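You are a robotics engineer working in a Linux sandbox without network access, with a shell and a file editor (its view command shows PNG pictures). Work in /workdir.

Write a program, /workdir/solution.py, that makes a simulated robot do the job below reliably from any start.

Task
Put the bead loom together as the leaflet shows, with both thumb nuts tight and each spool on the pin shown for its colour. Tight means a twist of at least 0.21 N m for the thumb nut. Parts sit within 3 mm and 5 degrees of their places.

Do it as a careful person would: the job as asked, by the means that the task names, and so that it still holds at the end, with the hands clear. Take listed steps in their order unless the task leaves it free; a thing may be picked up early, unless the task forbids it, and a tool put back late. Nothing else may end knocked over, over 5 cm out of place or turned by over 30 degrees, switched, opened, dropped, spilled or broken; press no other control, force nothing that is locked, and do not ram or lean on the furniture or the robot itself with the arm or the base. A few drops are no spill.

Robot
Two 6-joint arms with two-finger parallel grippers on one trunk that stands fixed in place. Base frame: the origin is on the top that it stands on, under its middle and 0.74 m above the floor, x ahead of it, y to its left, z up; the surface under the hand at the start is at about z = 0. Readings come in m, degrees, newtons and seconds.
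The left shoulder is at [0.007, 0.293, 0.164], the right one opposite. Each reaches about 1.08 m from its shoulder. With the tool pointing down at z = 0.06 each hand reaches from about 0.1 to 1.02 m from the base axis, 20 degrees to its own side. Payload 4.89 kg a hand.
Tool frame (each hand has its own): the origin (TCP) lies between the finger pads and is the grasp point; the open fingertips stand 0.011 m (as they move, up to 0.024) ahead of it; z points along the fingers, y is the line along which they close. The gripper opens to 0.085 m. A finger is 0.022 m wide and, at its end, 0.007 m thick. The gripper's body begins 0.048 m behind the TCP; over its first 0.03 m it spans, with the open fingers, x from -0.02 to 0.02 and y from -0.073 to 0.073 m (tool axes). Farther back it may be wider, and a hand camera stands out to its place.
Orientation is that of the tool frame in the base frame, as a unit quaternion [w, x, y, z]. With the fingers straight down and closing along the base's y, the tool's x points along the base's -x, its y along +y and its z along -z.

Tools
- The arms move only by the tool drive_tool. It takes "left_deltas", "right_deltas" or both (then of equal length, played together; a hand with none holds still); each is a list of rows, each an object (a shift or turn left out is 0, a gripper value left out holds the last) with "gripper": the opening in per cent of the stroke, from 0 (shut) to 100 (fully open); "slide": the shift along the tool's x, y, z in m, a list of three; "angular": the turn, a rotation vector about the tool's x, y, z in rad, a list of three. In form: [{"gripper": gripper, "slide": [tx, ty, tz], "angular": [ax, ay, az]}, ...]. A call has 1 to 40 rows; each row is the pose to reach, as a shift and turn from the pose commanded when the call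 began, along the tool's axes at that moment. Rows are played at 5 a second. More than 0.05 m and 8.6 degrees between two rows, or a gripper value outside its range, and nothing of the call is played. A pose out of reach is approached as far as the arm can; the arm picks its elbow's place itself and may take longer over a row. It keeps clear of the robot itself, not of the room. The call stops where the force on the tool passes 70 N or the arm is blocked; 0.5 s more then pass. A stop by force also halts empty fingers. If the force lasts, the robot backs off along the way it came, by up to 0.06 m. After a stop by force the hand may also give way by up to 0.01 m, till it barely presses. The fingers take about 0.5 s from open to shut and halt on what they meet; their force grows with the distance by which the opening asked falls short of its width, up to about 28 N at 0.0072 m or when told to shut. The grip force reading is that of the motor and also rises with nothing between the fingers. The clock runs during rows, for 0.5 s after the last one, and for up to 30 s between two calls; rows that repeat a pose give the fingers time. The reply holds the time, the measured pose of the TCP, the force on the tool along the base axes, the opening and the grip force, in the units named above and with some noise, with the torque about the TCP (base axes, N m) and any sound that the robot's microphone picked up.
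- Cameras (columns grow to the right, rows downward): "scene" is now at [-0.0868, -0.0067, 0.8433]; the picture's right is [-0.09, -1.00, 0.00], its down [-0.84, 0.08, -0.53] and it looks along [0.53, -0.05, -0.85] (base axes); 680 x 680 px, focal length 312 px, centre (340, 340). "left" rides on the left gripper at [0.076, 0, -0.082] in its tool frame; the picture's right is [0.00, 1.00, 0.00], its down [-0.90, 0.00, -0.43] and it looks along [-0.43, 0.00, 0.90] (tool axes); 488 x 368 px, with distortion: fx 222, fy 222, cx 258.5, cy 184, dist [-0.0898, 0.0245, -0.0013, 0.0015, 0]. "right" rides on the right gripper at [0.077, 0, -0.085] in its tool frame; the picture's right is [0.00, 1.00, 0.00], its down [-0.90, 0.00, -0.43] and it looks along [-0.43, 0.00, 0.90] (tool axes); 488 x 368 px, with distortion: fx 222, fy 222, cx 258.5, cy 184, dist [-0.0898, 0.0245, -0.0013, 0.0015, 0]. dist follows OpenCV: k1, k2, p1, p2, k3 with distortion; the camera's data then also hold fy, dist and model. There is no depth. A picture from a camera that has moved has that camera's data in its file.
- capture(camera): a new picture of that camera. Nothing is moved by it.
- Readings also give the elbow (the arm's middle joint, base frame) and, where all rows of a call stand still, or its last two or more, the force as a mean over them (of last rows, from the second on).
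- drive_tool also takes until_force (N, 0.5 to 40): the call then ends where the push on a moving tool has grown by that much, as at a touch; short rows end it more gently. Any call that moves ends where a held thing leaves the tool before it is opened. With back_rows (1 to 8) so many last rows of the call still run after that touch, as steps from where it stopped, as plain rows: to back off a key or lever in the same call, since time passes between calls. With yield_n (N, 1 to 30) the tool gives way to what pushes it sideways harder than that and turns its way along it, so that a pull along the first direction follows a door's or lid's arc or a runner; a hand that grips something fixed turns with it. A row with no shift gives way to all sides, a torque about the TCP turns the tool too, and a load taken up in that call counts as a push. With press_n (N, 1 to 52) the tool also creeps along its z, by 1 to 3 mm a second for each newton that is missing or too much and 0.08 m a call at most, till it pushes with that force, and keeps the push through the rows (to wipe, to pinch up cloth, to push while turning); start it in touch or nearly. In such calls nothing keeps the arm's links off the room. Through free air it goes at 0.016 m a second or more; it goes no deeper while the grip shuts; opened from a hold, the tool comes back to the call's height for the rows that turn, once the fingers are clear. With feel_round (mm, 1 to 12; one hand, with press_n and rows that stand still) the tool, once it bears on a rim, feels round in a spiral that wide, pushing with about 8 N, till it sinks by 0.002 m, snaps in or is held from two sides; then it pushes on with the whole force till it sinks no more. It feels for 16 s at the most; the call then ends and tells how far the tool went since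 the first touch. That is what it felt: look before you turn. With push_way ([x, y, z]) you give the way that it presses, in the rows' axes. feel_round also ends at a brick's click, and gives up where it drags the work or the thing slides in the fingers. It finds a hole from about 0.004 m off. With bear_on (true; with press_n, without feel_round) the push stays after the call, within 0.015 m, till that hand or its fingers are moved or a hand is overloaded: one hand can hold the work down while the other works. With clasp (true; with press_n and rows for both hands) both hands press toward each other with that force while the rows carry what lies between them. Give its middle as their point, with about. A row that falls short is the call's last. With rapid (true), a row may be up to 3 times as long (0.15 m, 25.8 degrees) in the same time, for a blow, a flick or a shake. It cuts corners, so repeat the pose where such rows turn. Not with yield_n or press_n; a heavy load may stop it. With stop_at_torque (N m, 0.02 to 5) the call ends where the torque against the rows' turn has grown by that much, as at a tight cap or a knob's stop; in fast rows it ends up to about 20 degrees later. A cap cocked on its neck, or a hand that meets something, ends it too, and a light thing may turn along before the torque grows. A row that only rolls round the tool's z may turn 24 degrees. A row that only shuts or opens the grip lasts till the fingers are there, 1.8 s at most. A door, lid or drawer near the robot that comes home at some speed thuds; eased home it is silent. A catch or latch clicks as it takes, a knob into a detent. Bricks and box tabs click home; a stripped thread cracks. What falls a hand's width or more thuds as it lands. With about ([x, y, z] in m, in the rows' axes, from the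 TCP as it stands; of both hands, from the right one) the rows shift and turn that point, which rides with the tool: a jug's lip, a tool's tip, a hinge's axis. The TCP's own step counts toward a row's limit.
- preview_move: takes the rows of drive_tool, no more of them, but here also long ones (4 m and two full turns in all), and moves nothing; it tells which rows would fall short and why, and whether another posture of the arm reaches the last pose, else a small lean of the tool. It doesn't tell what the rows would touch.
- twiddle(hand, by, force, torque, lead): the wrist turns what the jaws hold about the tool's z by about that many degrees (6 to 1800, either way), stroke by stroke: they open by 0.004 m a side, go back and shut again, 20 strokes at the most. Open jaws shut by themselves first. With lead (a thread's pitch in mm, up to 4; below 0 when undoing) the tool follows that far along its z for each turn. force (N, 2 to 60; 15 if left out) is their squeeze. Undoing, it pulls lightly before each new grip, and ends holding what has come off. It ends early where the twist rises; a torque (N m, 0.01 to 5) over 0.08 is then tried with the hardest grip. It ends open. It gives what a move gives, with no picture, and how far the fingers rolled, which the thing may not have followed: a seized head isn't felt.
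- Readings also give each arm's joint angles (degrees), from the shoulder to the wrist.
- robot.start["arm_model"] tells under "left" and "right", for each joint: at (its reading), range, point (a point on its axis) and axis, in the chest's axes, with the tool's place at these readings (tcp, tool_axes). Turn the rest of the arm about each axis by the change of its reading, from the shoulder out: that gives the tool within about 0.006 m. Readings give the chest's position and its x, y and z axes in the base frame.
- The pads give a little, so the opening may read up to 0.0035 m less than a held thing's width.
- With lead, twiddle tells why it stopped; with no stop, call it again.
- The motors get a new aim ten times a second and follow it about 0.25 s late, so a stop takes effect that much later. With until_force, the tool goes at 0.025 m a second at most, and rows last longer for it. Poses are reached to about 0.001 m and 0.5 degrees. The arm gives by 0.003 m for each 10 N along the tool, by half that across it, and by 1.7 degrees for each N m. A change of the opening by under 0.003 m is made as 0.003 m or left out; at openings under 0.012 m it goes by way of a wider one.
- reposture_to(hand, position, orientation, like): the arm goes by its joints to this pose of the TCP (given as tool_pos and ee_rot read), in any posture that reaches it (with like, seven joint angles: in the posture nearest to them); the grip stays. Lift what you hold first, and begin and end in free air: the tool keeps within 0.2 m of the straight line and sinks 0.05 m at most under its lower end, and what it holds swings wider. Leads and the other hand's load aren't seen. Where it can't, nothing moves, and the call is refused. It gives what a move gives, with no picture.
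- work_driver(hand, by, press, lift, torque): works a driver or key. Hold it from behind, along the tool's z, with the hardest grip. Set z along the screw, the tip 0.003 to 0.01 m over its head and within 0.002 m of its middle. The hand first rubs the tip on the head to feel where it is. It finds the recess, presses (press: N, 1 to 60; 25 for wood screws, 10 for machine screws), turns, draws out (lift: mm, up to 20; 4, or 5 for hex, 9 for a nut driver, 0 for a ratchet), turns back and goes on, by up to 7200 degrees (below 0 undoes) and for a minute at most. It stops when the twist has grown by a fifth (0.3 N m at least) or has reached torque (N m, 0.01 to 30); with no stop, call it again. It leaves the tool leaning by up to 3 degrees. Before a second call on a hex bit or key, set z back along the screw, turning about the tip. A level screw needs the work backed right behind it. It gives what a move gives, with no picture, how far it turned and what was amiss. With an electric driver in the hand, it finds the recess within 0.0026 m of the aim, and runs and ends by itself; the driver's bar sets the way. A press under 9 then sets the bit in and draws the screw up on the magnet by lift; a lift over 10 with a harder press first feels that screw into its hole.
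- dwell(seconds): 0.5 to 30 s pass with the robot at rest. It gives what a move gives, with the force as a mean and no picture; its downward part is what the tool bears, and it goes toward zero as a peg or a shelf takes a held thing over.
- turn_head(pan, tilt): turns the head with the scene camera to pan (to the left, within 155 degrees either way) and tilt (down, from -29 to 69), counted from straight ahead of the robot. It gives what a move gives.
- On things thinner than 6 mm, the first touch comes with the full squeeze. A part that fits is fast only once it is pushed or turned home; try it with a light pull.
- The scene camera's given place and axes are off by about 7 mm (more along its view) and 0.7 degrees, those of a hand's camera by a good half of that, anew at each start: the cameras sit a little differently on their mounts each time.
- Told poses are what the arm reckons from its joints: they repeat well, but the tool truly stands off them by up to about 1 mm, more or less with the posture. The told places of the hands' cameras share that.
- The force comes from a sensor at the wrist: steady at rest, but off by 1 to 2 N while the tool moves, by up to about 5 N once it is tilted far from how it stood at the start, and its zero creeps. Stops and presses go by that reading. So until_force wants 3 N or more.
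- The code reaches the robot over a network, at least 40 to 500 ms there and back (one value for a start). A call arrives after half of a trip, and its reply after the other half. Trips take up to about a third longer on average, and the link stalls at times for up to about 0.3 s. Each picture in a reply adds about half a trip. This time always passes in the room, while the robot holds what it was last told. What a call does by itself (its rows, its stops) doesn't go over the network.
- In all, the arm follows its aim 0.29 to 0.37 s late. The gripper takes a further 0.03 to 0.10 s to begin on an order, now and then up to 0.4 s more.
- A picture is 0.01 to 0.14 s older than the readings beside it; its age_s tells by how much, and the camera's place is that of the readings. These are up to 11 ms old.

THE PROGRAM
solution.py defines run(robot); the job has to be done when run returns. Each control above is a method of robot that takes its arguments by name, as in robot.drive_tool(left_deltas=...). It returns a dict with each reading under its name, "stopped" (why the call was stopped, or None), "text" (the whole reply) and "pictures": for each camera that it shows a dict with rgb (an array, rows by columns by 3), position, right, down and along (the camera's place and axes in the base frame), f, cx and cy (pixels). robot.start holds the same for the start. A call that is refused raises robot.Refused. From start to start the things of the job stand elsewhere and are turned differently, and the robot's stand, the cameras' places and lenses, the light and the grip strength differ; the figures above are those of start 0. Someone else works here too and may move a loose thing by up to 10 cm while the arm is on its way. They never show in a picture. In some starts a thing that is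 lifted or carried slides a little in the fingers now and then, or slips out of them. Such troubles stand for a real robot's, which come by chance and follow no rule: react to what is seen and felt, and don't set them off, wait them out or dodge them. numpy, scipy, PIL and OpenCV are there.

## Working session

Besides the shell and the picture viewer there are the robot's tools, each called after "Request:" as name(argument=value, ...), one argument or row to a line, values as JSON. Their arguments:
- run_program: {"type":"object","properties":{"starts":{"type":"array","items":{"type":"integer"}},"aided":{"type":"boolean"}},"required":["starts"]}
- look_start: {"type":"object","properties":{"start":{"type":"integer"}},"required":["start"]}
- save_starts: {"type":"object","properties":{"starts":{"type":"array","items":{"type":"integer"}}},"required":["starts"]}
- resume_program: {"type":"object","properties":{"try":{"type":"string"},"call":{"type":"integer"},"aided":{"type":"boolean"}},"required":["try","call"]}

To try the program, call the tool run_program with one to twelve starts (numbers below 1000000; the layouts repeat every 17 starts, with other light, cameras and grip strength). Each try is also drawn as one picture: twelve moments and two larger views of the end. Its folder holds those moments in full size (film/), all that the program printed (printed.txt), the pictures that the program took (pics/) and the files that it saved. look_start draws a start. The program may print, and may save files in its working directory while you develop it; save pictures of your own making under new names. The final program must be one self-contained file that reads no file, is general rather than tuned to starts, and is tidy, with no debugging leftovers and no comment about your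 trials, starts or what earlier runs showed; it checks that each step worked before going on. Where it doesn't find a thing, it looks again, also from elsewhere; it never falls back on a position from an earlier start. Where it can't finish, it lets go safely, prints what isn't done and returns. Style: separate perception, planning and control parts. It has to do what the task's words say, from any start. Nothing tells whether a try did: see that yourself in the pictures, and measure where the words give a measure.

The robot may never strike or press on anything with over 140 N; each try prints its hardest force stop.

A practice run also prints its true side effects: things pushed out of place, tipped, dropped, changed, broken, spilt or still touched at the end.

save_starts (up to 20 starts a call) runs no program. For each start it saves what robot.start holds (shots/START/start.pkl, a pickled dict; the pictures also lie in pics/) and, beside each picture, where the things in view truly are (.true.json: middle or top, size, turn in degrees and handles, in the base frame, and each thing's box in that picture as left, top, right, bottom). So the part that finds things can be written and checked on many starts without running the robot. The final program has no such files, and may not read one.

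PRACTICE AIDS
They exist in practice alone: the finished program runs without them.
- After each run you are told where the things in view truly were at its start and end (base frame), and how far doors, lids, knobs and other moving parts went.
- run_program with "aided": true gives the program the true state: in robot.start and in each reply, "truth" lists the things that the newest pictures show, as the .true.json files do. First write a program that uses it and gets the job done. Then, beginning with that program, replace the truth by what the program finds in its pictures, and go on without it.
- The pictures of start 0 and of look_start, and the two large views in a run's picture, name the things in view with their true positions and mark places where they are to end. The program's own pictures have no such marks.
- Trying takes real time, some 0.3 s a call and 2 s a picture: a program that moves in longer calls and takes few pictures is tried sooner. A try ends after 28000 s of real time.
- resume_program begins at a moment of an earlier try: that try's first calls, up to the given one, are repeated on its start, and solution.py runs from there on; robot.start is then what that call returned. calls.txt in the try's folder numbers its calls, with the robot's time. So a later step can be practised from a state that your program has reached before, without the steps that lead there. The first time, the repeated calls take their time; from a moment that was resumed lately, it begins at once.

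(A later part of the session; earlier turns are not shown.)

```bash
cd /workdir; cat src/g_job.py; cat dev/trace.py dev/tr.sh dev/raw.sh dev/build.sh dev/ed.py
```

```text
# ======================================================================================================
# Control: looking, taking, setting down and screwing
# ======================================================================================================

# Where an arm looks at first: the target, counted outward on its own side, the distance and the hand's yaw.
STATIONS = (((0.28, 0.05), 0.35, 0), ((0.29, 0.33), 0.30, 75), ((0.31, 0.31), 0.26, 10), ((0.26, 0.10), 0.30, -85),
            ((0.26, 0.31), 0.29, -145))
UNSEEN = [Body("leaflet", shift(0.36, y, 0)) for y in (-0.1, 0.1)] + [
    Body("clutter", np.eye(4), Shape(50).box((0, 600), (-600, 600), (0, 80), "table"))]
ROUNDS, TRIES = 60, 8
NUT_HEIGHT, NUT_WIDTH, TIGHT_TORQUE = 0.016, 0.0276, 0.33


class Worker:
    """The two arms at work in the scene, one at a time while the other is parked."""

    def __init__(self, robot):
        self.link = Link(robot)
        self.arms = [Arm(self.link, side) for side in SIDES]
        self.scene, self.shunned = None, []

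    def other(self, arm):
        return self.arms[arm is self.arms[0]]

    def nearest_arms(self, place):
        return sorted(self.arms, key=lambda arm: -arm.outward * place[1])

    def space(self, arm, parked=True):
        other = self.other(arm)
        pose = other.park if parked else other.pose
        things, low, high = UNSEEN, (-0.15, -0.58, -1), (0.56, 0.58, 0.66)
        if self.scene:
            things, (left, right) = self.scene.visible + self.scene.rails, (board.pose[1, 3] for board in self.scene.boards)
            low, high = (-0.15, min(right - 0.3, -0.58), -1), (0.58, max(left + 0.28, 0.58), 0.66)
        return Space(arm.chain, things + [hand_at(pose, STROKE)], other.chain.links(pose) or [], np.array([low, high]))

    def travel(self, arm, goal, opening=None, beyond=()):
        """Brings the hand to the goal, provided that the robot can get there and on through the poses beyond."""
        other = self.other(arm)
        if goal is not arm.park and mismatch(other.pose, other.park) > 0.01:
            self.travel(other, other.park)
        space = self.space(arm, parked=False)
        legs = space.route(arm.aim, goal, (arm.opening, arm.opening if opening is None else opening), arm.load)
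        if legs is None or not arm.reaches([*legs[0], *legs[1], *legs[2], *beyond]):
            raise Mishap(f"the {arm.side} arm finds no way")
        arm.follow(legs, opening)

    def look(self, arm):
        return arm.look([a.shoulder for a in self.arms] + [self.other(arm).hand])

    def look_from(self, arm, poses):
        views = []
        for pose in poses:
            with contextlib.suppress(Mishap):
                self.travel(arm, pose, STROKE)
                views.append(self.look(arm))
        return views

    def survey(self, sidestep=0.0):
        """Pictures of the leaflet and of the whole work area."""
        views = []
        for arm in self.arms:
            poses = [looking_at(np.array([x + sidestep / 2, (y + sidestep) * arm.outward, 0]), span, yaw * arm.outward, -8)
                     for (x, y), span, yaw in STATIONS]
            if arm.side == "left":
                poses.insert(0, looking_at(np.array([0.5, sidestep, 0.08]), 0.33, 0, 20))
            views += self.look_from(arm, poses)
        return views

    def look_round(self, arm, place):
        """Pictures of a place from three sides."""
        target, space = np.array([place[0], place[1], 0.02]), self.space(arm)
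        poses = [pose for pose in (space.viewpoint(target, 0.26, yaw) for yaw in (-110, 0, 110)) if pose is not None]
        spins_wanted = [arm.chain.posture(pose)[5] for pose in poses]
        order = np.argsort(spins_wanted)
        return self.look_from(arm, [poses[i] for i in (order if arm.chain.posture(arm.aim)[5] < 0 else order[::-1])])

    def look_across(self, arm, part, tool):
        """A close picture of a part from the side that the tool's own camera misses, if there is room for one."""
        space, yaw, spin = self.space(arm), heading(tool[:3, 1]), arm.chain.posture(tool)[5]
        poses = [pose for pose in (space.viewpoint(part.middle, 0.22, yaw + half, (10, -5)) for half in (0, 180)) if pose is not None]
        return self.look_from(arm, sorted(poses, key=lambda pose: abs(arm.chain.posture(pose)[5] - spin / 2))[:1])

    def take(self, arm, part, transfer):
        """Goes to a part, makes sure of its place, grips and lifts it."""
        grasp, hold = transfer.grasp, transfer.take
        part.pose = hold.body.pose
        self.shunned.append(hold.tool)
        views = self.look_across(arm, part, hold.tool)
        share, count = glance(part, views, self.scene.visible, 4)
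        if share < 0.3 and count > 60:
            raise Mishap(f"the {part.kind} is not where it was", part.middle)
        self.travel(arm, withdrawn(hold.tool, STANDOFF), hold.opening, beyond=[hold.tool, raised(hold.tool, LIFT)])
        if not self.scene.confirm(part, views + [self.look(arm)]):
            raise Mishap(f"the {part.kind} is not where it was", part.middle)
        hold = self.space(arm).without(part).hold(part, grasp, LIFT)
        if hold is None:
            raise Mishap(f"there is no room to grip the {part.kind} that way")
        arm.slide(arm.allowing_for_sag(withdrawn(hold.tool, STANDOFF - 0.008)), hold.opening)
        if arm.feel_to(hold.tool, 5, 4 * MM) > 3 * MM:
            arm.slide(withdrawn(hold.tool, STANDOFF))
            raise Mishap(f"the fingers met something on the way to the {part.kind}", part.middle)
        arm.grip(0)
        self.scene.parts.remove(part)
        in_hand = inverse(nudged(grasp.tool, difference(hold.tool, arm.pose) * (1, 0, 1, 0, 1, 0)))
        arm.load, arm.grip_width = part.moved(in_hand), grasp.width
        if not arm.holding:
            self.let_go(arm, hold.opening)
            raise Mishap(f"the grip missed the {part.kind}", part.middle)
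        arm.slide(raised(arm.aim, LIFT), step=0.01)
        self.shunned.pop()

    def let_go(self, arm, opening):
        """Opens the fingers and draws them back; the part is taken to stay where it is."""
        part, arm.load = arm.held, None
        self.scene.parts.append(part)
        arm.grip(opening)
        arm.slide(withdrawn(arm.aim, STANDOFF), step=0.015)
        return part

    def sight(self, arm, seat):
        """Finds, in one picture, where the seat is and how the part lies in the fingers; a comb shows only its edge there."""
        view, held = self.look(arm), arm.held
        if not arm.holding:
            raise Mishap(f"the {held.kind} slipped out", held.middle)
        if held.kind != "comb" and not locate_held(held, view, arm.pose, self.scene.visible):
            raise Mishap(f"the {held.kind} lies oddly in the fingers", held.middle)
        arm.load.pose = inverse(arm.pose) @ held.pose
        if seat.host and not self.scene.track([view], seat, [held]):
            raise Mishap("the bed is not where it was", self.scene.bed.middle)

    def lower(self, arm, goal, depth):
        """Comes down on a pose, feeling for the way in over the last depth. Returns by how much it stays too high."""
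        arm.slide(arm.allowing_for_sag(raised(goal, depth + 0.012)), step=0.006)
        arm.feel_to(raised(goal, -0.005), 4, 1.2 * MM)
        if arm.pose[2, 3] - goal[2, 3] > 0.0012:
            arm.feel_to(raised(arm.pose, goal[2, 3] - 0.002 - arm.pose[2, 3]), 7, 1.2 * MM)
        return arm.pose[2, 3] - goal[2, 3]

    def put(self, arm, hold, seat):
        """Sets the load down in its seat, turned as planned, and lets go."""
        variant = inverse(seat.pose) @ hold.body.pose

        def goal():
            return seat.pose @ variant @ inverse(arm.load.pose)

        self.travel(arm, raised(goal(), seat.depth + HOVER))
        for _ in range(3):
            self.sight(arm, seat)
            if self.space(arm).room(hand_at(goal(), arm.opening), TIGHT) <= 0:
                raise Mishap(f"the {seat.kind} has slid too far in the fingers")
            if self.lower(arm, goal(), seat.depth) > seat.slack and seat.host:
                arm.feel_round()
                self.sight(arm, seat)
            if not arm.holding:
                raise Mishap(f"the {seat.kind} slipped out", arm.held.middle)
            if seat.offset(arm.held)[2] < seat.slack:
                return self.let_go(arm, hold.opening)
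            arm.slide(raised(arm.aim, goal()[2, 3] + seat.depth + HOVER - arm.pose[2, 3]), step=0.006)
        raise Mishap(f"the {seat.name} does not go in", seat.pose[:3, 3])

    def lay_aside(self, arm):
        """Sets the load down on the bare table."""
        held, space = arm.held, self.space(arm)
        grasp = Grasp(inverse(arm.load.pose), arm.grip_width, 0)
        for seat in stopovers(held, self.scene.visible):
            hold = space.best_hold(held.moved(seat.pose), grasp, HOVER, 25)
            if hold:
                return self.put(arm, hold, seat)
        raise Mishap(f"there is no place to lay the {held.kind} down")

    def spin_down(self, arm, seated):
        """Runs a nut down towards that pose with the shut fingertips on its top, a whole turn of the wrist at a time."""
        space = self.space(arm).without(*(part for part in self.scene.parts if part.kind == "nut"))
        point = seated[:3, 3] + (NUT_HEIGHT + tip_reach(0)) * Z
        swing = arm.chain.posture(hand_pose(point))[0]
        sweep = [hand_pose(point, swing + spin) for spin in np.linspace(165, -165, 16)]
        free = [space.room(hand, TIGHT) >= TIGHT and space.elbow_room(hand.pose, [hand], SELF_GAP) >= SELF_GAP
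                for hand in (hand_at(pose, 0) for pose in sweep)]
        runs = [[pose for pose, _ in run] for ok, run in itertools.groupby(zip(sweep, free), lambda entry: entry[1]) if ok]
        sweep = max(runs, key=len, default=[])
        if len(sweep) < 4:
            return
        self.travel(arm, raised(sweep[0], 0.06), 0)
        arm.slide(raised(sweep[0], THREAD * MM + 0.004))
        heights = []
        for _ in range(180 // len(sweep)):
            arm.feel_to(raised(sweep[0], -0.002), 3, 1.0 * MM)
            level = arm.aim[2, 3] - point[2]
            arm.play([raised(pose, level) for pose in sweep[:1] + sweep], press_n=5)
            heights.append(arm.pose[2, 3] - point[2])
            arm.slide(raised(arm.aim, 0.004))
            if len(heights) > 2 and heights[-3] - heights[-1] < 0.035 * MM * len(sweep):
                break
            arm.move([raised(pose, heights[-1] + 0.003) for pose in sweep[::-1]])
        arm.slide(raised(arm.aim, 0.055))

    def tighten(self, arm, seated):
        """Turns a nut in short strokes, with the fingers in line with the bed, till it stands the torque twice running."""
        point = seated[:3, 3] + (0.006 + tip_reach(NUT_WIDTH)) * Z
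        middle = min((hand_pose(point, heading(self.scene.bed.pose[:3, 1]) + half) for half in (0, 180)),
                     key=lambda pose: abs(arm.chain.posture(pose)[5]))
        self.travel(arm, withdrawn(middle, 0.06), NUT_WIDTH + 0.009)
        arm.slide(withdrawn(middle, 0.02))
        if arm.feel_to(middle, 5, 3 * MM) > 3 * MM:
            arm.slide(withdrawn(middle, 0.06))
            raise Mishap("the fingers met something on the way to a nut", point)
        stops = 0
        for _ in range(90):
            arm.slide(middle @ turn(Z, -16))
            arm.grip(0)
            if abs(arm.opening - NUT_WIDTH) > 0.003:
                break
            stopped = arm.play([arm.aim @ turn(Z, max(angle, 0)) for angle in range(-4, 33)], press_n=12, stop_at_torque=TIGHT_TORQUE)
            arm.grip(NUT_WIDTH + 0.009)
            stops = stops + 1 if stopped and "torque" in stopped else 0
            if stops == 2:
                break
        arm.slide(middle, NUT_WIDTH + 0.009)
        arm.slide(withdrawn(middle, 0.06))
        if stops < 2:
            raise Mishap("a nut does not come tight", point)


# ======================================================================================================
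# The job
# ======================================================================================================

class Job(Worker):
    """Works through the leaflet's steps, and looks afresh after whatever goes wrong."""

    def __init__(self, robot):
        super().__init__(robot)
        self.active = self.arms[1]

    def get_bearings(self):
        for arm in self.arms:
            place = arm.aim[:3, 3]
            arm.slide(shift(*(np.clip(place, (-1, -0.45, 0.29), (0.39, 0.45, 1)) - place)) @ arm.aim, STROKE, 0.045)
        views = []
        for sidestep in (0.0, 0.04, -0.04):
            views += self.survey(sidestep)
            scene = Scene(views, [arm.mount for arm in self.arms]) if len(views) > 3 else None
            if scene and scene.sure:
                scene.search(views)
                scene.note_rails()
                self.scene = scene
                return
        raise Mishap("the bed or the leaflet cannot be made out")

    def part_for(self, seat):
        """Of the loose parts of the seat's kind, the one on its side; looks all over if there is none."""
        for sidestep in (0.0, 0.05, -0.05):
            if seat.part is None and not self.scene.loose(seat.kind):
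                self.scene.revise(self.survey(sidestep))
        side = np.sign(seat.pose[1, 3] - self.scene.bed.pose[1, 3])
        return max(self.scene.loose(seat.kind), key=lambda part: side * part.middle[1], default=None)

    def fetch(self, part, seat):
        """Brings a part into its seat; or, where no grasp suits both places, to a place from which one will."""
        for goal, arm in itertools.product([seat] + stopovers(part, self.scene.visible), self.nearest_arms(part.middle)):
            transfer = plan_transfer(self.space(arm), part, goal.pose, goal.depth + HOVER, self.shunned)
            if transfer:
                self.active = arm
                self.take(arm, part, transfer)
                part = self.put(arm, transfer.put, goal)
                if goal is seat:
                    self.check(arm, part, seat)
                return
        raise Mishap(f"the {part.kind} cannot be gripped where it lies", part.middle)

    def check(self, arm, part, seat):
        """Makes sure from two sides that a part which was just let go sits in its seat."""
        views = [self.look(arm)] + self.look_across(arm, part, arm.pose)
        self.scene.track(views, seat)
        if not self.scene.sits(part, seat, views):
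            raise Mishap(f"the {part.kind} did not stay as it was set down", part.middle)
        seat.part = part
        self.scene.reseat()

    def screw_on(self, seat):
        arm, nut = self.active, seat.part.moved(raised(seat.pose, -seat.thread))
        self.spin_down(arm, nut.pose)
        others = [body for body in self.scene.visible if body is not seat.part]
        fit([self.look(arm)], [loosened(nut, spread((2, 2, 1), 0.1))], others, reaches=(6, 4, 2, 1.5))
        self.tighten(arm, shift(*nut.pose[:2, 3], seat.pose[2, 3] - seat.thread))
        seat.tight = True
        self.scene.reseat()

    def fill(self, seat):
        seat.tries += 1
        part = self.part_for(seat)
        if seat.part is None and part is None:
            seat.tries = TRIES
        elif seat.part is None:
            self.fetch(part, seat)
        if seat.part and seat.thread:
            self.screw_on(seat)

    def empty_hand(self, arm):
        """Gets rid of the load after a mishap: on the table if it is still held."""
        for _ in range(2):
            if arm.holding:
                with contextlib.suppress(Mishap):
                    self.lay_aside(arm)
        if arm.holding:
            arm.feel_to(raised(arm.pose, -arm.held.bottom - 0.005), 4, 3 * MM)
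            self.let_go(arm, arm.opening + 0.01)
        arm.load = None

    def recover(self, mishap):
        with contextlib.suppress(Mishap):
            self.empty_hand(self.active)
        if mishap.place is not None:
            self.scene.revise(self.look_round(self.active, mishap.place))

    def inspect(self):
        self.scene.revise(self.look_round(self.active, self.scene.bed.middle))

    def next_seat(self):
        """Of the first step that is still open, the seat that is handiest for the arm in use; None if none is left."""
        def handiness(seat):
            parts = self.scene.loose(seat.kind) if KIT.count(seat.kind) == 1 else []
            return self.active.outward * (parts[0].middle[1] if parts else seat.pose[1, 3])

        for step in self.scene.steps:
            seats = [seat for seat in step if not seat.done and seat.tries < TRIES and seat.host.part]
            if seats:
                return max(seats, key=handiness)
        return None

    def assemble(self):
        inspected = False
        for _ in range(ROUNDS):
            seat = self.next_seat()
            if seat is None and inspected:
                return
            inspected = seat is None
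            try:
                if seat:
                    self.fill(seat)
                else:
                    self.inspect()
            except Mishap as mishap:
                self.recover(mishap)

    def stand_clear(self):
        for arm in self.arms:
            with contextlib.suppress(Mishap):
                self.empty_hand(arm)
                if mismatch(arm.pose, arm.park) > 0.01:
                    self.travel(arm, arm.park, STROKE)


def run(robot):
    job = Job(robot)
    try:
        job.get_bearings()
        job.assemble()
    except Mishap as mishap:
        print(f"Giving up: {mishap}")
    job.stand_clear()
    undone = [seat.name for seat in job.scene.seats if not seat.done] if job.scene else ["the whole loom"]
    print("Not done: " + ", ".join(undone) if undone else "The loom is put together.")


# ---------------------------------------------------------------- dev trace (never in the final file)
import pickle, time, traceback
np.set_printoptions(precision=2, suppress=True, linewidth=250)
_LOG = open('trace.txt', 'w'); _S = dict(job=None, n=0, looks=[], truth=None, depth=0)
def _p(*a):
    j = _S['job']
    print('%3d %5.0f' % (_S['n'], j.link.readings['clock'] if j else 0), *a, file=_LOG, flush=True)
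def _show(T): return "(%.1f,%.1f,%.1f y%.1f t%.1f)" % (*(T[:3, 3] * 1000), heading(T[:3, 0]), min(angle_between(T[:3, 2], Z), angle_between(T[:3, 2], -Z)))
def _d(a, b):
    d = difference(a, b); return '[%.2f %.2f %.2f|%.1f %.1f %.1f]' % (*(d[:3] * 1000), *np.degrees(d[3:]))
_call = Link.call
def _c(self, name, **k):
    _S['n'] += 1
    r = _call(self, name, **k)
    if name == 'capture': _S['truth'] = r.get('truth'); _S['pic'] = r['pictures'][k['camera']]
    if name == 'preview_move' and any('fall short' in x for x in r): _p('   PREVIEW', r['text'][:300].replace('\n', ' '))
    if 'feel_round' in k: _p('      FEEL', (r['stopped'] or '')[30:90], [l for l in r['text'].split('\n') if 'first touch' in l])
    if name == 'drive_tool':
        snd = [l for l in r['text'].split('\n') if 'sound' in l or 'heard' in l]
        if snd: _p('   SOUND', snd)
    return r
Link.call = _c
_play = Arm.play
def _pl(self, poses, opening=None, **o):
    r = _play(self, poses, opening, **o); e = (self.pose[:3, 3] - self.aim[:3, 3]) * 1000
    _p('      play', self.side[0], len(poses), {k: v for k, v in o.items() if v}, _show(self.pose), 'e', e, 'F', np.array(self.reading('contact_force')), 'Tz %.2f' % self.reading('torque')[2], 'op %.1f' % (self.opening * 1000), (r[:14]+'..'+r[-60:]) if r else '')
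    return r
Arm.play = _pl
_grip = Arm.grip
def _g(self, op):
    _grip(self, op); _p('      grip %.0f -> %.1f' % (op * 1000, self.opening * 1000), 'F', np.array(self.reading('contact_force')), self.reading('grasp_force'))
Arm.grip = _g
_look = Worker.look
def _l(self, arm):
    v = _look(self, arm); v.n = _S['n']
    _S['looks'].append(dict(n=v.n, side=arm.side, pic={k: x for k, x in _S['pic'].items() if k != 'rgb'}, tool=arm.pose, opening=arm.opening, mount=arm.mount.correction.copy(),
        blockers=[(b.kind, b.pose.copy()) for b in v.blockers[1:]], scene=[(b.kind, b.pose.copy()) for b in self.scene.visible] if self.scene else None,
        load=arm.load and (arm.load.kind, arm.load.pose.copy()), truth=_S['truth'], caller=traceback.extract_stack()[-2].name))
    pickle.dump(_S['looks'], open('looks.pkl', 'wb'))
    return v
Worker.look = _l
_NAMES = dict(frame='end frame', nut='thumb nut', roller='warp roller', comb='spring comb', red='thread spool', blue='thread spool', dish='bead dish', bed='loom bed')
def _tr(b):
    ts = [t for t in _S['truth'] or [] if t['name'] == _NAMES.get(b.kind)]
    if not ts: return ''
    t = min(ts, key=lambda t: np.linalg.norm(t['centre'] - b.middle)); return 'TRUE-est %s yaw %s tilt %s' % (np.round((t['centre'] - b.middle) * 1000, 1), t['yaw'], t['tilt'])
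_settle = settle
def settle(body, views, known, **k):
    b = body.pose.copy(); r = _settle(body, views, known, **k)
    if len(views) <= 2 or k: _p('   settle%d' % len(views), body.kind, '%.2f %d' % r, _d(b, body.pose), _show(body.pose), _tr(body))
    return r
_glance = glance
def glance(body, views, known, *a):
    r = _glance(body, views, known, *a)
    if r[0] < .6 and r[1] > 30: _p('   glance', body.kind, '%.2f %d' % r, _show(body.pose))
    return r
_find = find_part
def find_part(kind, surveys, known):
    b = _find(kind, surveys, known); _p('   find', kind, b and _show(b.pose), b and support([(o.search(2), o)[1] for o in (Outline(s.view, b, known) for s in surveys)])); return b
_sight = Worker.sight
def _s(self, arm, seat):
    l = arm.load.pose.copy()
    try: _sight(self, arm, seat)
    finally:
        v = View(_S['pic'], arm.mount, [arm.hand]); held = arm.held; o = Outline(v, held, self.scene.visible + [held]); o.search(1.5)
        _p('   sight', held.kind, '%.2f/%d' % support([o]), 'load', _d(l, arm.load.pose), _tr(held))
_track = Scene.track
def _t(self, views, seat, others=()):
    b, h = self.bed.pose.copy(), seat.pose.copy(); r = _track(self, views, seat, others); K = self.visible + list(others)
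    out = [(o.search(1.5), '%.2f/%d' % support([o]))[1] for o in (Outline(views[0], x, K) for x in [self.bed] + [f.part for f in self.steps[0] if f.part])]
    _p('   track', r, out, 'bed', _d(b, self.bed.pose), 'seat', _d(h, seat.pose), _tr(self.bed)); return r
Scene.track = _t
Worker.sight = _s
_plan = plan_transfer
def plan_transfer(space, part, pose, rise, shunned):
    t = time.time(); r = _plan(space, part, pose, rise, shunned)
    _p('  plan', part.kind, _show(part.pose), '->', _show(pose), r and 'cost %.1f g%.1f take %s put %s op %.0f/%.0f' % (r.cost, r.grasp.cost, _show(r.take.tool), _show(r.put.tool), r.take.opening * 1000, r.put.opening * 1000), '%.1fs' % (time.time() - t)); return r
_OFF = 0.0
_lower = Worker.lower
def _lo(self, arm, goal, depth):
    a = np.random.default_rng(_S['n']).uniform(0, 6.28); off = _OFF * MM * np.array([np.cos(a), np.sin(a), 0]) * (_S.get('lo') is not arm.load); _S['lo'] = arm.load
    r = _lower(self, arm, shift(*off) @ goal, depth); _S['goal'] = goal
    _p('   lower', arm.load.kind, 'at', (arm.pose[:3, 3] - goal[:3, 3]) * 1000); return r
Worker.lower = _lo
_fr = Arm.feel_round
def _f(self):
    _fr(self); _p('   felt at', (self.pose[:3, 3] - _S['goal'][:3, 3]) * 1000, 'F', np.array(self.reading('contact_force')), 'op %.1f' % (self.opening * 1000))
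Arm.feel_round = _f
_mi = Mishap.__init__
def _m(self, what, place=None): _mi(self, what, place); _p('MISHAP', what[:200])
Mishap.__init__ = _m
def _wrap(cls, name):
    f = getattr(cls, name)
    def g(self, *a, **k):
        _p('##', name, *[x.name for x in a if isinstance(x, Seat)]); return f(self, *a, **k)
    setattr(cls, name, g)
for _n in ('fill', 'recover', 'inspect', 'spin_down', 'tighten', 'lay_aside', 'survey', 'stand_clear', 'check'): _wrap(Job, _n)
_ji = Job.__init__
def _j(self, robot): _ji(self, robot); _S['job'] = self
Job.__init__ = _j
_run = run
def run(robot):
    try: _run(robot)
    except Exception as e: _p('CRASH', traceback.format_exc()); print('CRASH', repr(e)[:100])
    finally: _p('END')
#!/bin/bash
# tr.sh run_start [from call] [to call] : condensed trace
awk -v a=${2:-0} -v b=${3:-99999} '($1+0>=a && $1+0<=b) || $1 !~ /^[0-9]+$/' /workdir/runs/$1/trace.txt | grep -v -e "  play " -e " find " -e "  grip " | sed -e 's/TRUE-est/T/; s/  */ /g' | cut -c1-${W:-190}
#!/bin/bash
awk -v a=$2 -v b=$3 '$1>=a && $1<=b' /workdir/runs/$1/trace.txt | sed -e 's/  */ /g; s/TRUE-est/T/; s/stopped in row\.\..*/STOP/' | cut -c1-${W:-200}
#!/bin/bash
# build.sh [extra file appended]
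cd /workdir; cat src/*.py $@ > solution.py; python3 -c "import ast;ast.parse(open('/workdir/solution.py').read())" && wc -l solution.py
def sub(path, old, new):
    path='/workdir/src/'+path; s=open(path).read(); assert s.count(old)==1,(path,old[:60],s.count(old)); open(path,'w').write(s.replace(old,new))
def between(path, start, end, new):
    path='/workdir/src/'+path; s=open(path).read(); assert s.count(start)==1,(path,start,s.count(start)); a=s.index(start); b=s.index(end,a+1) if end else len(s); open(path,'w').write(s[:a]+new+s[b:])
```

```bash
cd /workdir; cat dev/lib.py dev/held.py dev/t16.py dev/see.py dev/looks.py; ls runs | tr '\n' ' '; ls /tmp/*.pkl /tmp/*.py 2>/dev/null | tr '\n' ' '
```

```text
import sys,glob,pickle,json,time,os
sys.path.insert(0,'/workdir/dev')
from mos import mos
for f in sorted(glob.glob('/workdir/src/*.py')): exec(compile(open(f).read(),f,'exec'))
np.set_printoptions(precision=4,suppress=True,linewidth=200)
def qpose(p,q):
    T=shift(*p); T[:3,:3]=Rotation.from_quat([q[1],q[2],q[3],q[0]]).as_matrix(); return T
def overlay(view,outlines,S=3,crop=None,flip=True,gain=1.0):
    im=cv2.resize(np.clip(view.image*gain,0,255).astype(np.uint8),None,fx=S,fy=S,interpolation=cv2.INTER_CUBIC)
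    allp=[]
    for o in outlines:
        if o.view is not view or not len(o.points): continue
        px=view.project(carry(o.body.pose,o.points)); allp.append(px); m=o.misses()
        for p,q,e in zip(px,o.quality,m):
            cv2.circle(im,tuple(np.round(((p+.5)*S-.5)*8).astype(int)),8,(0,255,0) if q>.4 and abs(e)<1.3 else (255,0,255),-1,cv2.LINE_AA,3)
    if crop and allp:
        a=np.concatenate(allp); c=(a.max(0)+a.min(0))/2*S
        x0=int(np.clip(c[0]-crop[0]/2,0,im.shape[1]-crop[0])); y0=int(np.clip(c[1]-crop[1]/2,0,im.shape[0]-crop[1]))
        im=im[y0:y0+crop[1],x0:x0+crop[0]]
    elif crop: im=im[:crop[1],:crop[0]]
    return np.ascontiguousarray(im[::-1,::-1]) if flip else im
def ortho(view,T,us,vs,S=8,gain=1.3,grid=10):
    """image of plane z=0 of T; us, vs ranges in mm"""
    u=np.arange(us[0],us[1],1/S); v=np.arange(vs[1],vs[0],-1/S)
    U,V=np.meshgrid(u,v); P=carry(T,np.stack([U,V,0*U],-1)*MM)
    px=view.project(P).astype(np.float32)
    im=np.clip(255*(np.clip(cv2.remap(view.image,px[...,0],px[...,1],cv2.INTER_CUBIC),0,255)/255)**(1/gain),0,255).astype(np.uint8)
    ov=im.copy()
    for a in range(int(np.ceil(us[0]/grid))*grid,int(us[1])+1,grid):
        x=int(round((a-us[0])*S)); cv2.line(ov,(x,0),(x,im.shape[0]),(0,255,255),1); cv2.putText(im,str(a),(x+2,12),0,.42,(0,0,255),1);cv2.putText(ov,str(a),(x+2,12),0,.42,(0,0,255),1)
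    for a in range(int(np.ceil(vs[0]/grid))*grid,int(vs[1])+1,grid):
        y=int(round((vs[1]-a)*S)); cv2.line(ov,(0,y),(im.shape[1],y),(0,255,255),1); cv2.putText(im,str(a),(2,y-2),0,.42,(0,0,255),1);cv2.putText(ov,str(a),(2,y-2),0,.42,(0,0,255),1)
    return cv2.addWeighted(im,.6,ov,.4,0)
def show(T): return f"({T[0,3]*1000:.2f},{T[1,3]*1000:.2f},{T[2,3]*1000:.2f}) yaw {heading(T[:3,0]):.2f} tilt {angle_between(T[:3,2],Z):.2f}"
def showm(m):
    d=difference(np.eye(4),m.correction); return f"{d[:3]*1000} mm {np.degrees(d[3:])} deg"
exec(open('/workdir/dev/looks.py').read())
NAMES=dict(frame='end frame', nut='thumb nut', roller='warp roller', comb='spring comb', red='thread spool', blue='thread spool', dish='bead dish')
np.set_printoptions(precision=1)
for run in sys.argv[1:]:
    L=load_looks(run); prev=None
    for n,l in L.items():
        if l['load'] and l['truth'] and not (prev and prev['load']) and (not os.environ.get('K') or l['load'][0] in os.environ['K']):
            v,K,b=look_scene(L,n); ts=[t for t in l['truth'] if t['name']==NAMES[b.kind]]
            if ts:
                t=min(ts,key=lambda t:np.linalg.norm(t['centre']-b.middle)); R=l['tool'][:3,:3]; d0=(t['centre']-b.middle)@R*1000; p0=b.pose.copy()
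                ok=locate_held(b,v,l['tool'],K); d1=(t['centre']-b.middle)@R*1000; o=Outline(v,b,K+[b]); o.search(1.5)
                print(run[-6:],n,b.kind,ok,'%.2f/%d'%support([o]),'prior err',d0,'post',d1,'rot %.1f'%np.degrees(np.linalg.norm(difference(p0,b.pose)[3:])),'tilt %.0f true %d'%(angle_between(b.pose[:3,2],Z),t['tilt']))
        prev=l
exec(open('/workdir/dev/lib.py').read()); exec(open('/workdir/dev/data.py').read())
ch={1:Chain(np.array([.06,.42,.164])),-1:Chain(np.array([.06,-.42,.164]))}
for s in map(int,sys.argv[1:]):
    V,M,G=load_gt(s); bed=[g for g in G if g.kind=='bed'][0]
    for g in G:
        if g.kind in('bed','board','leaflet'): g.pose=flat_pose(*g.pose[:2,3],0,heading(g.pose[:3,0]))
        elif g.kind=='dish': g.pose=flat_pose(*g.pose[:2,3],.009)
    G+=[Body('rails',g.pose) for g in G if g.kind=='comb']
    bs=sorted([g.pose[1,3] for g in G if g.kind=='board']); LIM=np.array([(-.15,bs[0]-.31,-1),(.58,bs[1]+.28,.66)])
    e=1 if bed.pose[1,0]>0 else -1
    out=[]
    for kind in('frame','nut','roller','comb','blue','red','dish'):
        ps=sorted([g for g in G if g.kind==kind],key=lambda g:-g.middle[1])
        for p,end in zip(ps,(e,-e)):
            F=bed.pose@flat_pose(end*.115,0,.018,90-90*end)
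            pose,depth={'frame':(F,.019),'nut':(F@shift(-.03,0,.016),.003),'roller':(F@shift(.032,0,.05),.024),'comb':(F@shift(.007,0,.054),.0164),'blue':(bed.pose@shift(.038,.036,.036),.03),'red':(bed.pose@shift(-.038,.036,.036),.03),'dish':(bed.pose@shift(0,-.0245,.018),.006)}[kind]
            sg=1 if p.middle[1]>0 else -1; park=hand_pose((.36,-.38*sg,.28))
            sp=Space(ch[sg],G+[hand_at(park,.085)],ch[-sg].links(park),LIM)
            t=time.time(); tr=plan_transfer(sp,p,pose,depth+HOVER,[]); t=time.time()-t
            if tr is None: out.append('%s NONE %.1fs'%(kind,t))
            else:
                sp=sp.without(p); t1=time.time()
                r=sp.route(raised(tr.take.tool,LIFT),raised(tr.put.tool,depth+HOVER),tr.grasp.width,Body(kind,inverse(tr.grasp.tool))); t1=time.time()-t1
                if tr.cost>1.5 or t+t1>2 or r is None: out.append('%s c%.1f g%.1f lean %.0f/%.0f op%.0f %.1fs+%.1f%s'%(kind,tr.cost,tr.grasp.cost,angle_between(tr.take.tool[:3,2],-Z),angle_between(tr.put.tool[:3,2],-Z),(tr.take.opening-tr.grasp.width)*500,t,t1,' NOROUTE' if r is None else ''))
            p.pose=pose if kind!='nut' else raised(pose,-.006)
    print(s,' | '.join(out))
exec(open('/workdir/dev/looks.py').read())
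# see.py run:n ...   believed scene before the fit; env S scale, C columns, B box "x0,y0,x1,y1" in flipped px, K kinds
ims=[]; S=float(os.environ.get('S',1.5)); box=os.environ.get('B'); kinds=os.environ.get('K')
for a in sys.argv[1:]:
    run,n=a.split(':'); L=load_looks(run); v,K,held=look_scene(L,int(n)); K+= [held] if held else []
    im=draw(v,[b for b in K if b.kind!='leaflet' and (not kinds or b.kind in kinds.split(','))],K,S=S,gain=float(os.environ.get('G',1)))
    if box: x0,y0,x1,y1=(int(int(t)*S) for t in box.split(',')); im=im[y0:y1,x0:x1].copy()
    cv2.putText(im,a,(5,15),0,.5,(255,255,0)); ims.append(im)
save(ims,int(os.environ.get('C',2)))
# usage: exec; L=load_looks(run); v,K,held=look_scene(L,n)
exec(open('/workdir/dev/lib.py').read())
def load_looks(run):
    d=glob.glob(f'/workdir/runs/{run}*')[0] if '_' in run else None
    L={l['n']:l for l in pickle.load(open(d+'/looks.pkl','rb'))}
    fs=sorted(f for f in glob.glob(d+'/pics/*.png') if not os.path.basename(f).startswith('000_'))
    fs=sorted(fs,key=lambda f:int(os.path.basename(f).split('_')[0]))
    for l,f in zip(L.values(),fs): l['file']=f
    return L
def look_scene(L,n):
    l=L[n]; m=Mount(); m.correction=l['mount']; pic=dict(l['pic'],rgb=cv2.imread(l['file'])[...,::-1])
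    v=View(pic,m,[hand_at(l['tool'],l['opening'])]+[hand_at(T,.085) if k=='hand' else Body(k,T) for k,T in l['blockers']])
    K=[Body(k,T.copy()) for k,T in l['scene'] or []]
    held=l['load'] and Body(l['load'][0],l['tool']@l['load'][1])
    return v,K,held
def draw(v,bodies,K,S=2,crop=None,gain=1.0):
    os_=[Outline(v,b,K) for b in bodies]
    for o in os_: o.search(1.5)
    return overlay(v,os_,S=S,crop=crop,gain=gain)
def save(ims,cols=2,name='/tmp/a.png'):
    while len(ims)%cols: ims.append(0*ims[0])
    cv2.imwrite(name,np.vstack([np.hstack(ims[i:i+cols]) for i in range(0,len(ims),cols)])[...,::-1])
002_start1 003_start1 004_start1 005_start1 006_start1 007_start1 008_start12 008_start15 008_start4 008_start7 009_start0 009_start1 009_start10 009_start11 009_start14 009_start16 009_start2 009_start3 009_start5 009_start6 009_start8 009_start9 010_start0 010_start1 010_start5 010_start8 011_start0 011_start1 011_start5 012_start0 012_start1 012_start5 013_start17 013_start19 013_start20 013_start21 013_start23 013_start24 013_start25 013_start26 013_start27 013_start29 013_start32 013_start33 014_start21 014_start24 014_start32 /tmp/e.py /tmp/room.py /tmp/t1.py /tmp/t10.py /tmp/t11.py /tmp/t12.py /tmp/t13.py /tmp/t14.py /tmp/t15.py /tmp/t16.py /tmp/t17.py /tmp/t2.py /tmp/t20.py /tmp/t21.py /tmp/t22.py /tmp/t23.py /tmp/t24.py /tmp/t25.py /tmp/t26.py /tmp/t3.py /tmp/t4.py /tmp/t5.py /tmp/t6.py /tmp/t7.py /tmp/t8.py /tmp/t9.py 
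```

```bash
cd /workdir; cat dev/data.py dev/t8.py dev/all8.sh; for r in 014_start21 014_start24 014_start32; do echo == $r; grep -e MISHAP -e CRASH -e SOUND -e FEEL -e "## fill" runs/$r/trace.txt | cut -c1-150 | awk '{k=$3" "$4" "$5" "$6" "$7; if (k!=p) print; p=k}' | head -40; done
```

```text
def load_survey(run):
    log=pickle.load(open(f'/workdir/runs/{run}/log.pkl','rb')); mounts={s:Mount() for s in SIDES}
    views=[View(p,mounts[s],[hand_at(T,op)]) for s,p,T,op in log]
    for v,l in zip(views,log): v.side=l[0]
    return views,mounts
SURVEYS={int(d.split('start')[1]):d.split('/')[-1] for d in glob.glob('/workdir/runs/00[89]_*')}
def truth_body(t,side_colour=None):
    c=np.array(t['centre']); n=t['name']; yaw=t['yaw']; z0=t['foot_top_z'][0]
    if n=='loom bed': return Body('bed',flat_pose(c[0],c[1],0,yaw))
    if n=='parts board': return Body('board',flat_pose(c[0],c[1],0,yaw))
    if n=='leaflet': return Body('leaflet',flat_pose(c[0],c[1],0,yaw+90)@shift(-.0965)) if c[2]<.3 else None
    if n=='end frame': return Body('frame',flat_pose(c[0],c[1],c[2]-.035,yaw))
    if n=='warp roller': return Body('roller',flat_pose(*c,yaw))
    if n=='spring comb': return Body('comb',flat_pose(c[0],c[1],c[2]-.016,yaw))
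    if n=='bead dish': return Body('dish',flat_pose(c[0],c[1],c[2]-.01,yaw))
    if n=='thumb nut': return Body('nut',flat_pose(*c,0)@turn(X,t['tilt'])@shift(0,0,-.008))
    if n=='thread spool': return Body('blue' if c[1]>0 else 'red',flat_pose(*c,0)@turn(Y,0 if t['tilt']<45 else 90)@turn(X,0 if t['tilt']<45 else 90)@turn(Y,0 if t['tilt']<45 else 0))
def layout_truth(s):
    out=[]
    for f in glob.glob(f'/workdir/shots/{s}/pics/*.true.json')+glob.glob(f'/workdir/shots/{s+17}/pics/*.true.json')+glob.glob(f'/workdir/shots/{s+34}/pics/*.true.json'):
        d=json.load(open(f))
        for t in (d if isinstance(d,list) else d['things']):
            if not any(u['name']==t['name'] and np.linalg.norm(np.subtract(u['centre'],t['centre']))<.01 for u in out): out.append(t)
    out+=EXTRA.get(s,[])
    return [b for b in map(truth_body,out) if b]
def _t(n,c,yaw=0): return dict(name=n,centre=c,yaw=yaw,tilt=0,foot_top_z=[0,0])
EXTRA={0:[_t('thread spool',[.223,-.335,.027]),_t('bead dish',[.213,-.393,.019])],4:[_t('thread spool',[.184,.46,.027])],6:[_t('thread spool',[.226,-.353,.027]),_t('bead dish',[.229,-.422,.019])],
 8:[_t('thumb nut',[.25,-.305,.017])],11:[_t('thread spool',[.215,-.318,.027]),_t('bead dish',[.229,-.422,.019])]}
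BOARDS={0:(.295,.29,-90),7:(.245,.29,-90),12:(.295,.29,-90),15:(.295,.24,-90),6:(.295,.29,-90),9:(.295,.39,-90),10:(.393,.238,-89),14:(.295,.24,-90),16:(.295,.34,-90),13:(.295,.29,-90)}
for _s,_b in BOARDS.items(): EXTRA.setdefault(_s,[]).append(_t('parts board',[_b[0],_b[1],.009],_b[2]))
def dedupe(bs):
    out=[]
    for b in bs:
        if not any(o.kind==b.kind and distance(o.pose,b.pose)<.01 for o in out): out.append(b)
    return out
def load_gt(s):
    V,M=load_survey(SURVEYS[s]); bs,ms=pickle.load(open('/workdir/dev/gt.pkl','rb'))[s]
    for k in M: M[k].correction=ms[k]
    return V,M,[Body(k,T) for k,T in bs]
def edge_report(outlines,kind,minn=60):
    """per-edge offsets (mm, body axes) that would cancel the misses"""
    sh=SHAPES[kind]; P=sh.edge_points; T=sh.edge_tangents
    brk=np.r_[0,np.cumsum((np.linalg.norm(np.diff(P,axis=0),axis=1)>sh.spacing*MM*2.2)|(np.sum(T[1:]*T[:-1],1)<.8))]
    from scipy.spatial import cKDTree
    tree=cKDTree(P); acc={}
    for o in outlines:
        if o.body.kind!=kind: continue
        d,i=tree.query(o.points); m=o.misses(); J=o.slopes()[0][:,:3]*MM; w=o.quality/(1+(m/.8)**2)**2
        for k in range(len(m)):
            if o.quality[k]<.3: continue
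            if d[k]<1e-6:
                e=brk[i[k]]; pts=P[brk==e]; t=T[brk==e]
                if np.abs(t@t[0]).min()<.9:
                    c=pts.mean(0); ax=unit(np.cross(t[0],t[2])); ax*=np.sign(ax.sum()); row=[J[k]@unit(o.points[k]-c),J[k]@ax,0]; key=('rim',*np.round(c/MM,1),round(np.linalg.norm(pts[0]-c)/MM,1))
                else: row=J[k]; key=('edge',*np.round(pts.mean(0)/MM,1),'xyz'[np.argmax(np.abs(t[0]))])
            else:
                rs=sh.round_sides; q=o.points[k]-rs[:,:3]; j=np.argmin(np.abs(np.linalg.norm(q,axis=1)-rs[:,6])+np.abs(np.sum(q*rs[:,3:6],1)))
                row=[J[k]@unit(q[j]),0,0]; key=('side',round(rs[j,6]/MM,1))
            acc.setdefault(key,[]).append((*row,m[k],w[k]))
    for key in sorted(acc,key=str):
        a=np.array(acc[key])
        if len(a)<minn: continue
        A=a[:,:3]; x=-np.linalg.solve(A.T@(a[:,4:]*A)+3*np.eye(3),A.T@(a[:,4]*a[:,3]))
        print('  ',kind,' '.join(str(k) for k in key),len(a),np.round(x,2))
exec(open('/workdir/dev/lib.py').read()); exec(open('/workdir/dev/data.py').read())
def shoulder(side,T):
    ch=Chain(np.array([.06,.42 if side=='left' else -.42,.164]))
    return Body('shoulder',flat_pose(*ch.shoulder[:2],0,ch.posture(T)[0]+90-90*ch.inward))
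for s in map(int,sys.argv[1:]):
    _,_,G=load_gt(s); V,M=load_survey(SURVEYS[s])
    for v in V: v.blockers+= [shoulder(v.side,v.blockers[0].pose), shoulder('right',hand_pose((.36,-.38,.28),0)) if v.side=='left' else shoulder('left',hand_pose((.36,.38,.28),-90))]
    t=time.time()
    S=[Survey(v,[]) for v in V]; boards=find_boards(S); bed=find_bed(S,boards); leaf=find_leaflet(S)
    def err(b):
        g=min((g for g in G if g.kind==b.kind),key=lambda g:np.linalg.norm(g.middle-b.middle)); ax=1 if b.kind=='roller' else 2
        e=angle_between(g.pose[:3,ax],b.pose[:3,ax]); y=wrap(heading(g.pose[:3,0])-heading(b.pose[:3,0]))
        if b.kind in('roller','red','blue'): e=min(e,180-e)
        if b.kind in('comb','board'): y=wrap(2*y)/2
        return '%s %.1f/%.0f%s'%(b.kind,np.linalg.norm(g.middle-b.middle)*1000,e,'/%.0f'%y if b.kind in('bed','board','frame','comb','leaflet') else '')
    
    K=boards+[bed,leaf]
    fit(V,[loosened(b,LYING) for b in boards+[bed]],K,list(M.values()),reaches=(12,10,6,4)); turn_bed_right(V,bed,K[:2])
    fit(V,[loosened(leaf,spread((10,20,.1),(.05,.05,3)))],K,reaches=(14,10,6,4))
    fit(V,[loosened(b,LYING) for b in K],K,list(M.values()),reaches=(4,2.5,1.5,1.5))
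    print(s,'none? order',read_spool_order(V,leaf)) if read_spool_order(V,leaf)!=('red','blue') else None
    S=[Survey(v,K) for v in V]
    for k in ('frame','frame','red','blue','dish','roller','roller','comb','comb','nut','nut'):
        t1=time.time(); b=find_part(k,S,K)
        if b is None: print(s,'   none',k); continue
        print(s,err(b),'%.2f/%d'%support([(o.search(1.5),o)[1] for o in (Outline(v,b,K) for v in V)]),'%.1fs'%(time.time()-t1)); K.append(b)
        for x in S: x.add([b])
    print(s,'total %.0fs'%(time.time()-t))
(python3 /tmp/t8.py 0 1 2 3 4 5 6 7 > /tmp/o1.txt 2>&1 &  python3 /tmp/t8.py 8 9 10 11 12 14 15 16 > /tmp/o2.txt 2>&1; wait); cat /tmp/o1.txt /tmp/o2.txt | awk '/total/{t=t" "$3; next} /none|Error|File/{print; next} {split($3,a,"/"); if (a[1]>2.0 || a[2]>4 || a[3]>3 || a[3]<-3) print} END{print t}'
== 014_start21
 39    45 ## fill left end frame
 60   103 ## fill right end frame
 84   144 ## fill right thumb nut
165   344 ## fill left thumb nut
260   580 ## fill left roller
282   618 ## fill right roller
306   670 ## fill right comb
324   726       FEEL  ['the left tool went since the first touch: [-0.0005, 0.0003, -0.0002]']
331   734 ## fill left comb
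351   789       FEEL  ['the right tool went since the first touch: [0.0011, 0.0008, -0.0002]']
358   797 ## fill red spool
360   804 MISHAP the right arm was stopped: stopped in row 4 (right hand): the arm was blocked (forearm on something outside); the commanded pose is n
381   846 ## fill blue spool
404   908 ## fill bead dish
421   969       FEEL  ['the right tool went since the first touch: [0.0004, -0.0057, -0.0029]']
== 014_start24
 39    39 ## fill right end frame
 60    92 ## fill left end frame
 84   131 ## fill left thumb nut
101   178       FEEL  ['the left tool went since the first touch: [0.0011, -0.004, -0.0032]']
168   334 ## fill right thumb nut
252   527 ## fill right roller
259   538 MISHAP there is no room to grip the roller that way
259   538 ## fill right roller
281   579 ## fill left roller
304   615 ## fill left comb
310   624 MISHAP the comb is not where it was
320   636 ## fill left comb
332   656    SOUND ['heard: thud']
332   656 MISHAP the left arm was stopped: stopped in row 14 (left hand): the held thing left the tool; the commanded pose is now the measured one
341   665 ## fill left comb
341   665 MISHAP the comb cannot be gripped where it lies
350   680 ## fill left comb
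350   680 MISHAP the comb cannot be gripped where it lies
359   694 ## fill left comb
359   694 MISHAP the comb cannot be gripped where it lies
368   707 ## fill left comb
368   707 MISHAP the comb cannot be gripped where it lies
377   720 ## fill left comb
377   720 MISHAP the comb cannot be gripped where it lies
386   734 ## fill left comb
386   734 MISHAP the comb cannot be gripped where it lies
395   747 ## fill right comb
403   758 MISHAP the comb is not where it was
413   769 ## fill right comb
419   780 MISHAP the comb is not where it was
429   790 ## fill right comb
452   834 ## fill red spool
467   876       FEEL  it sank and bears again, or is held from two sides; the com ['the right tool went since the first touch: [-0.001, -0.0017, -0.03
475   884 ## fill blue spool
488   916 MISHAP the blue lies oddly in the fingers
505   940 ## fill blue spool
524   977       FEEL  it sank and bears again, or is held from two sides; the com ['the right tool went since the first touch: [0.0003, -0.0014, -0.02
532   985 ## fill bead dish
535  1003 MISHAP the dish is not where it was
535  1003 ## fill bead dish
== 014_start32
 39    38 ## fill right end frame
 61   102 ## fill left end frame
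 84   136 ## fill left thumb nut
166   327 ## fill right thumb nut
190   365 MISHAP the nut did not stay as it was set down
199   375 ## fill right thumb nut
199   375 MISHAP the nut cannot be gripped where it lies
208   393 ## fill right thumb nut
208   393 MISHAP the nut cannot be gripped where it lies
217   409 ## fill right thumb nut
217   409 MISHAP the nut cannot be gripped where it lies
226   424 ## fill right thumb nut
226   424 MISHAP the nut cannot be gripped where it lies
235   440 ## fill right thumb nut
235   440 MISHAP the nut cannot be gripped where it lies
244   454 ## fill right thumb nut
244   454 MISHAP the nut cannot be gripped where it lies
253   469 ## fill right thumb nut
253   469 MISHAP the nut cannot be gripped where it lies
262   484 ## fill right roller
283   521 ## fill left roller
306   557 ## fill left comb
327   593 ## fill right comb
346   630       FEEL  it sank and bears again, or is held from two sides; the com ['the right tool went since the first touch: [-0.002, -0.001, -0.015
353   636 ## fill red spool
375   683 ## fill blue spool
399   730 ## fill bead dish
419   787       FEEL  ['the right tool went since the first touch: [-0.0035, 0.0023, -0.0046]']
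```

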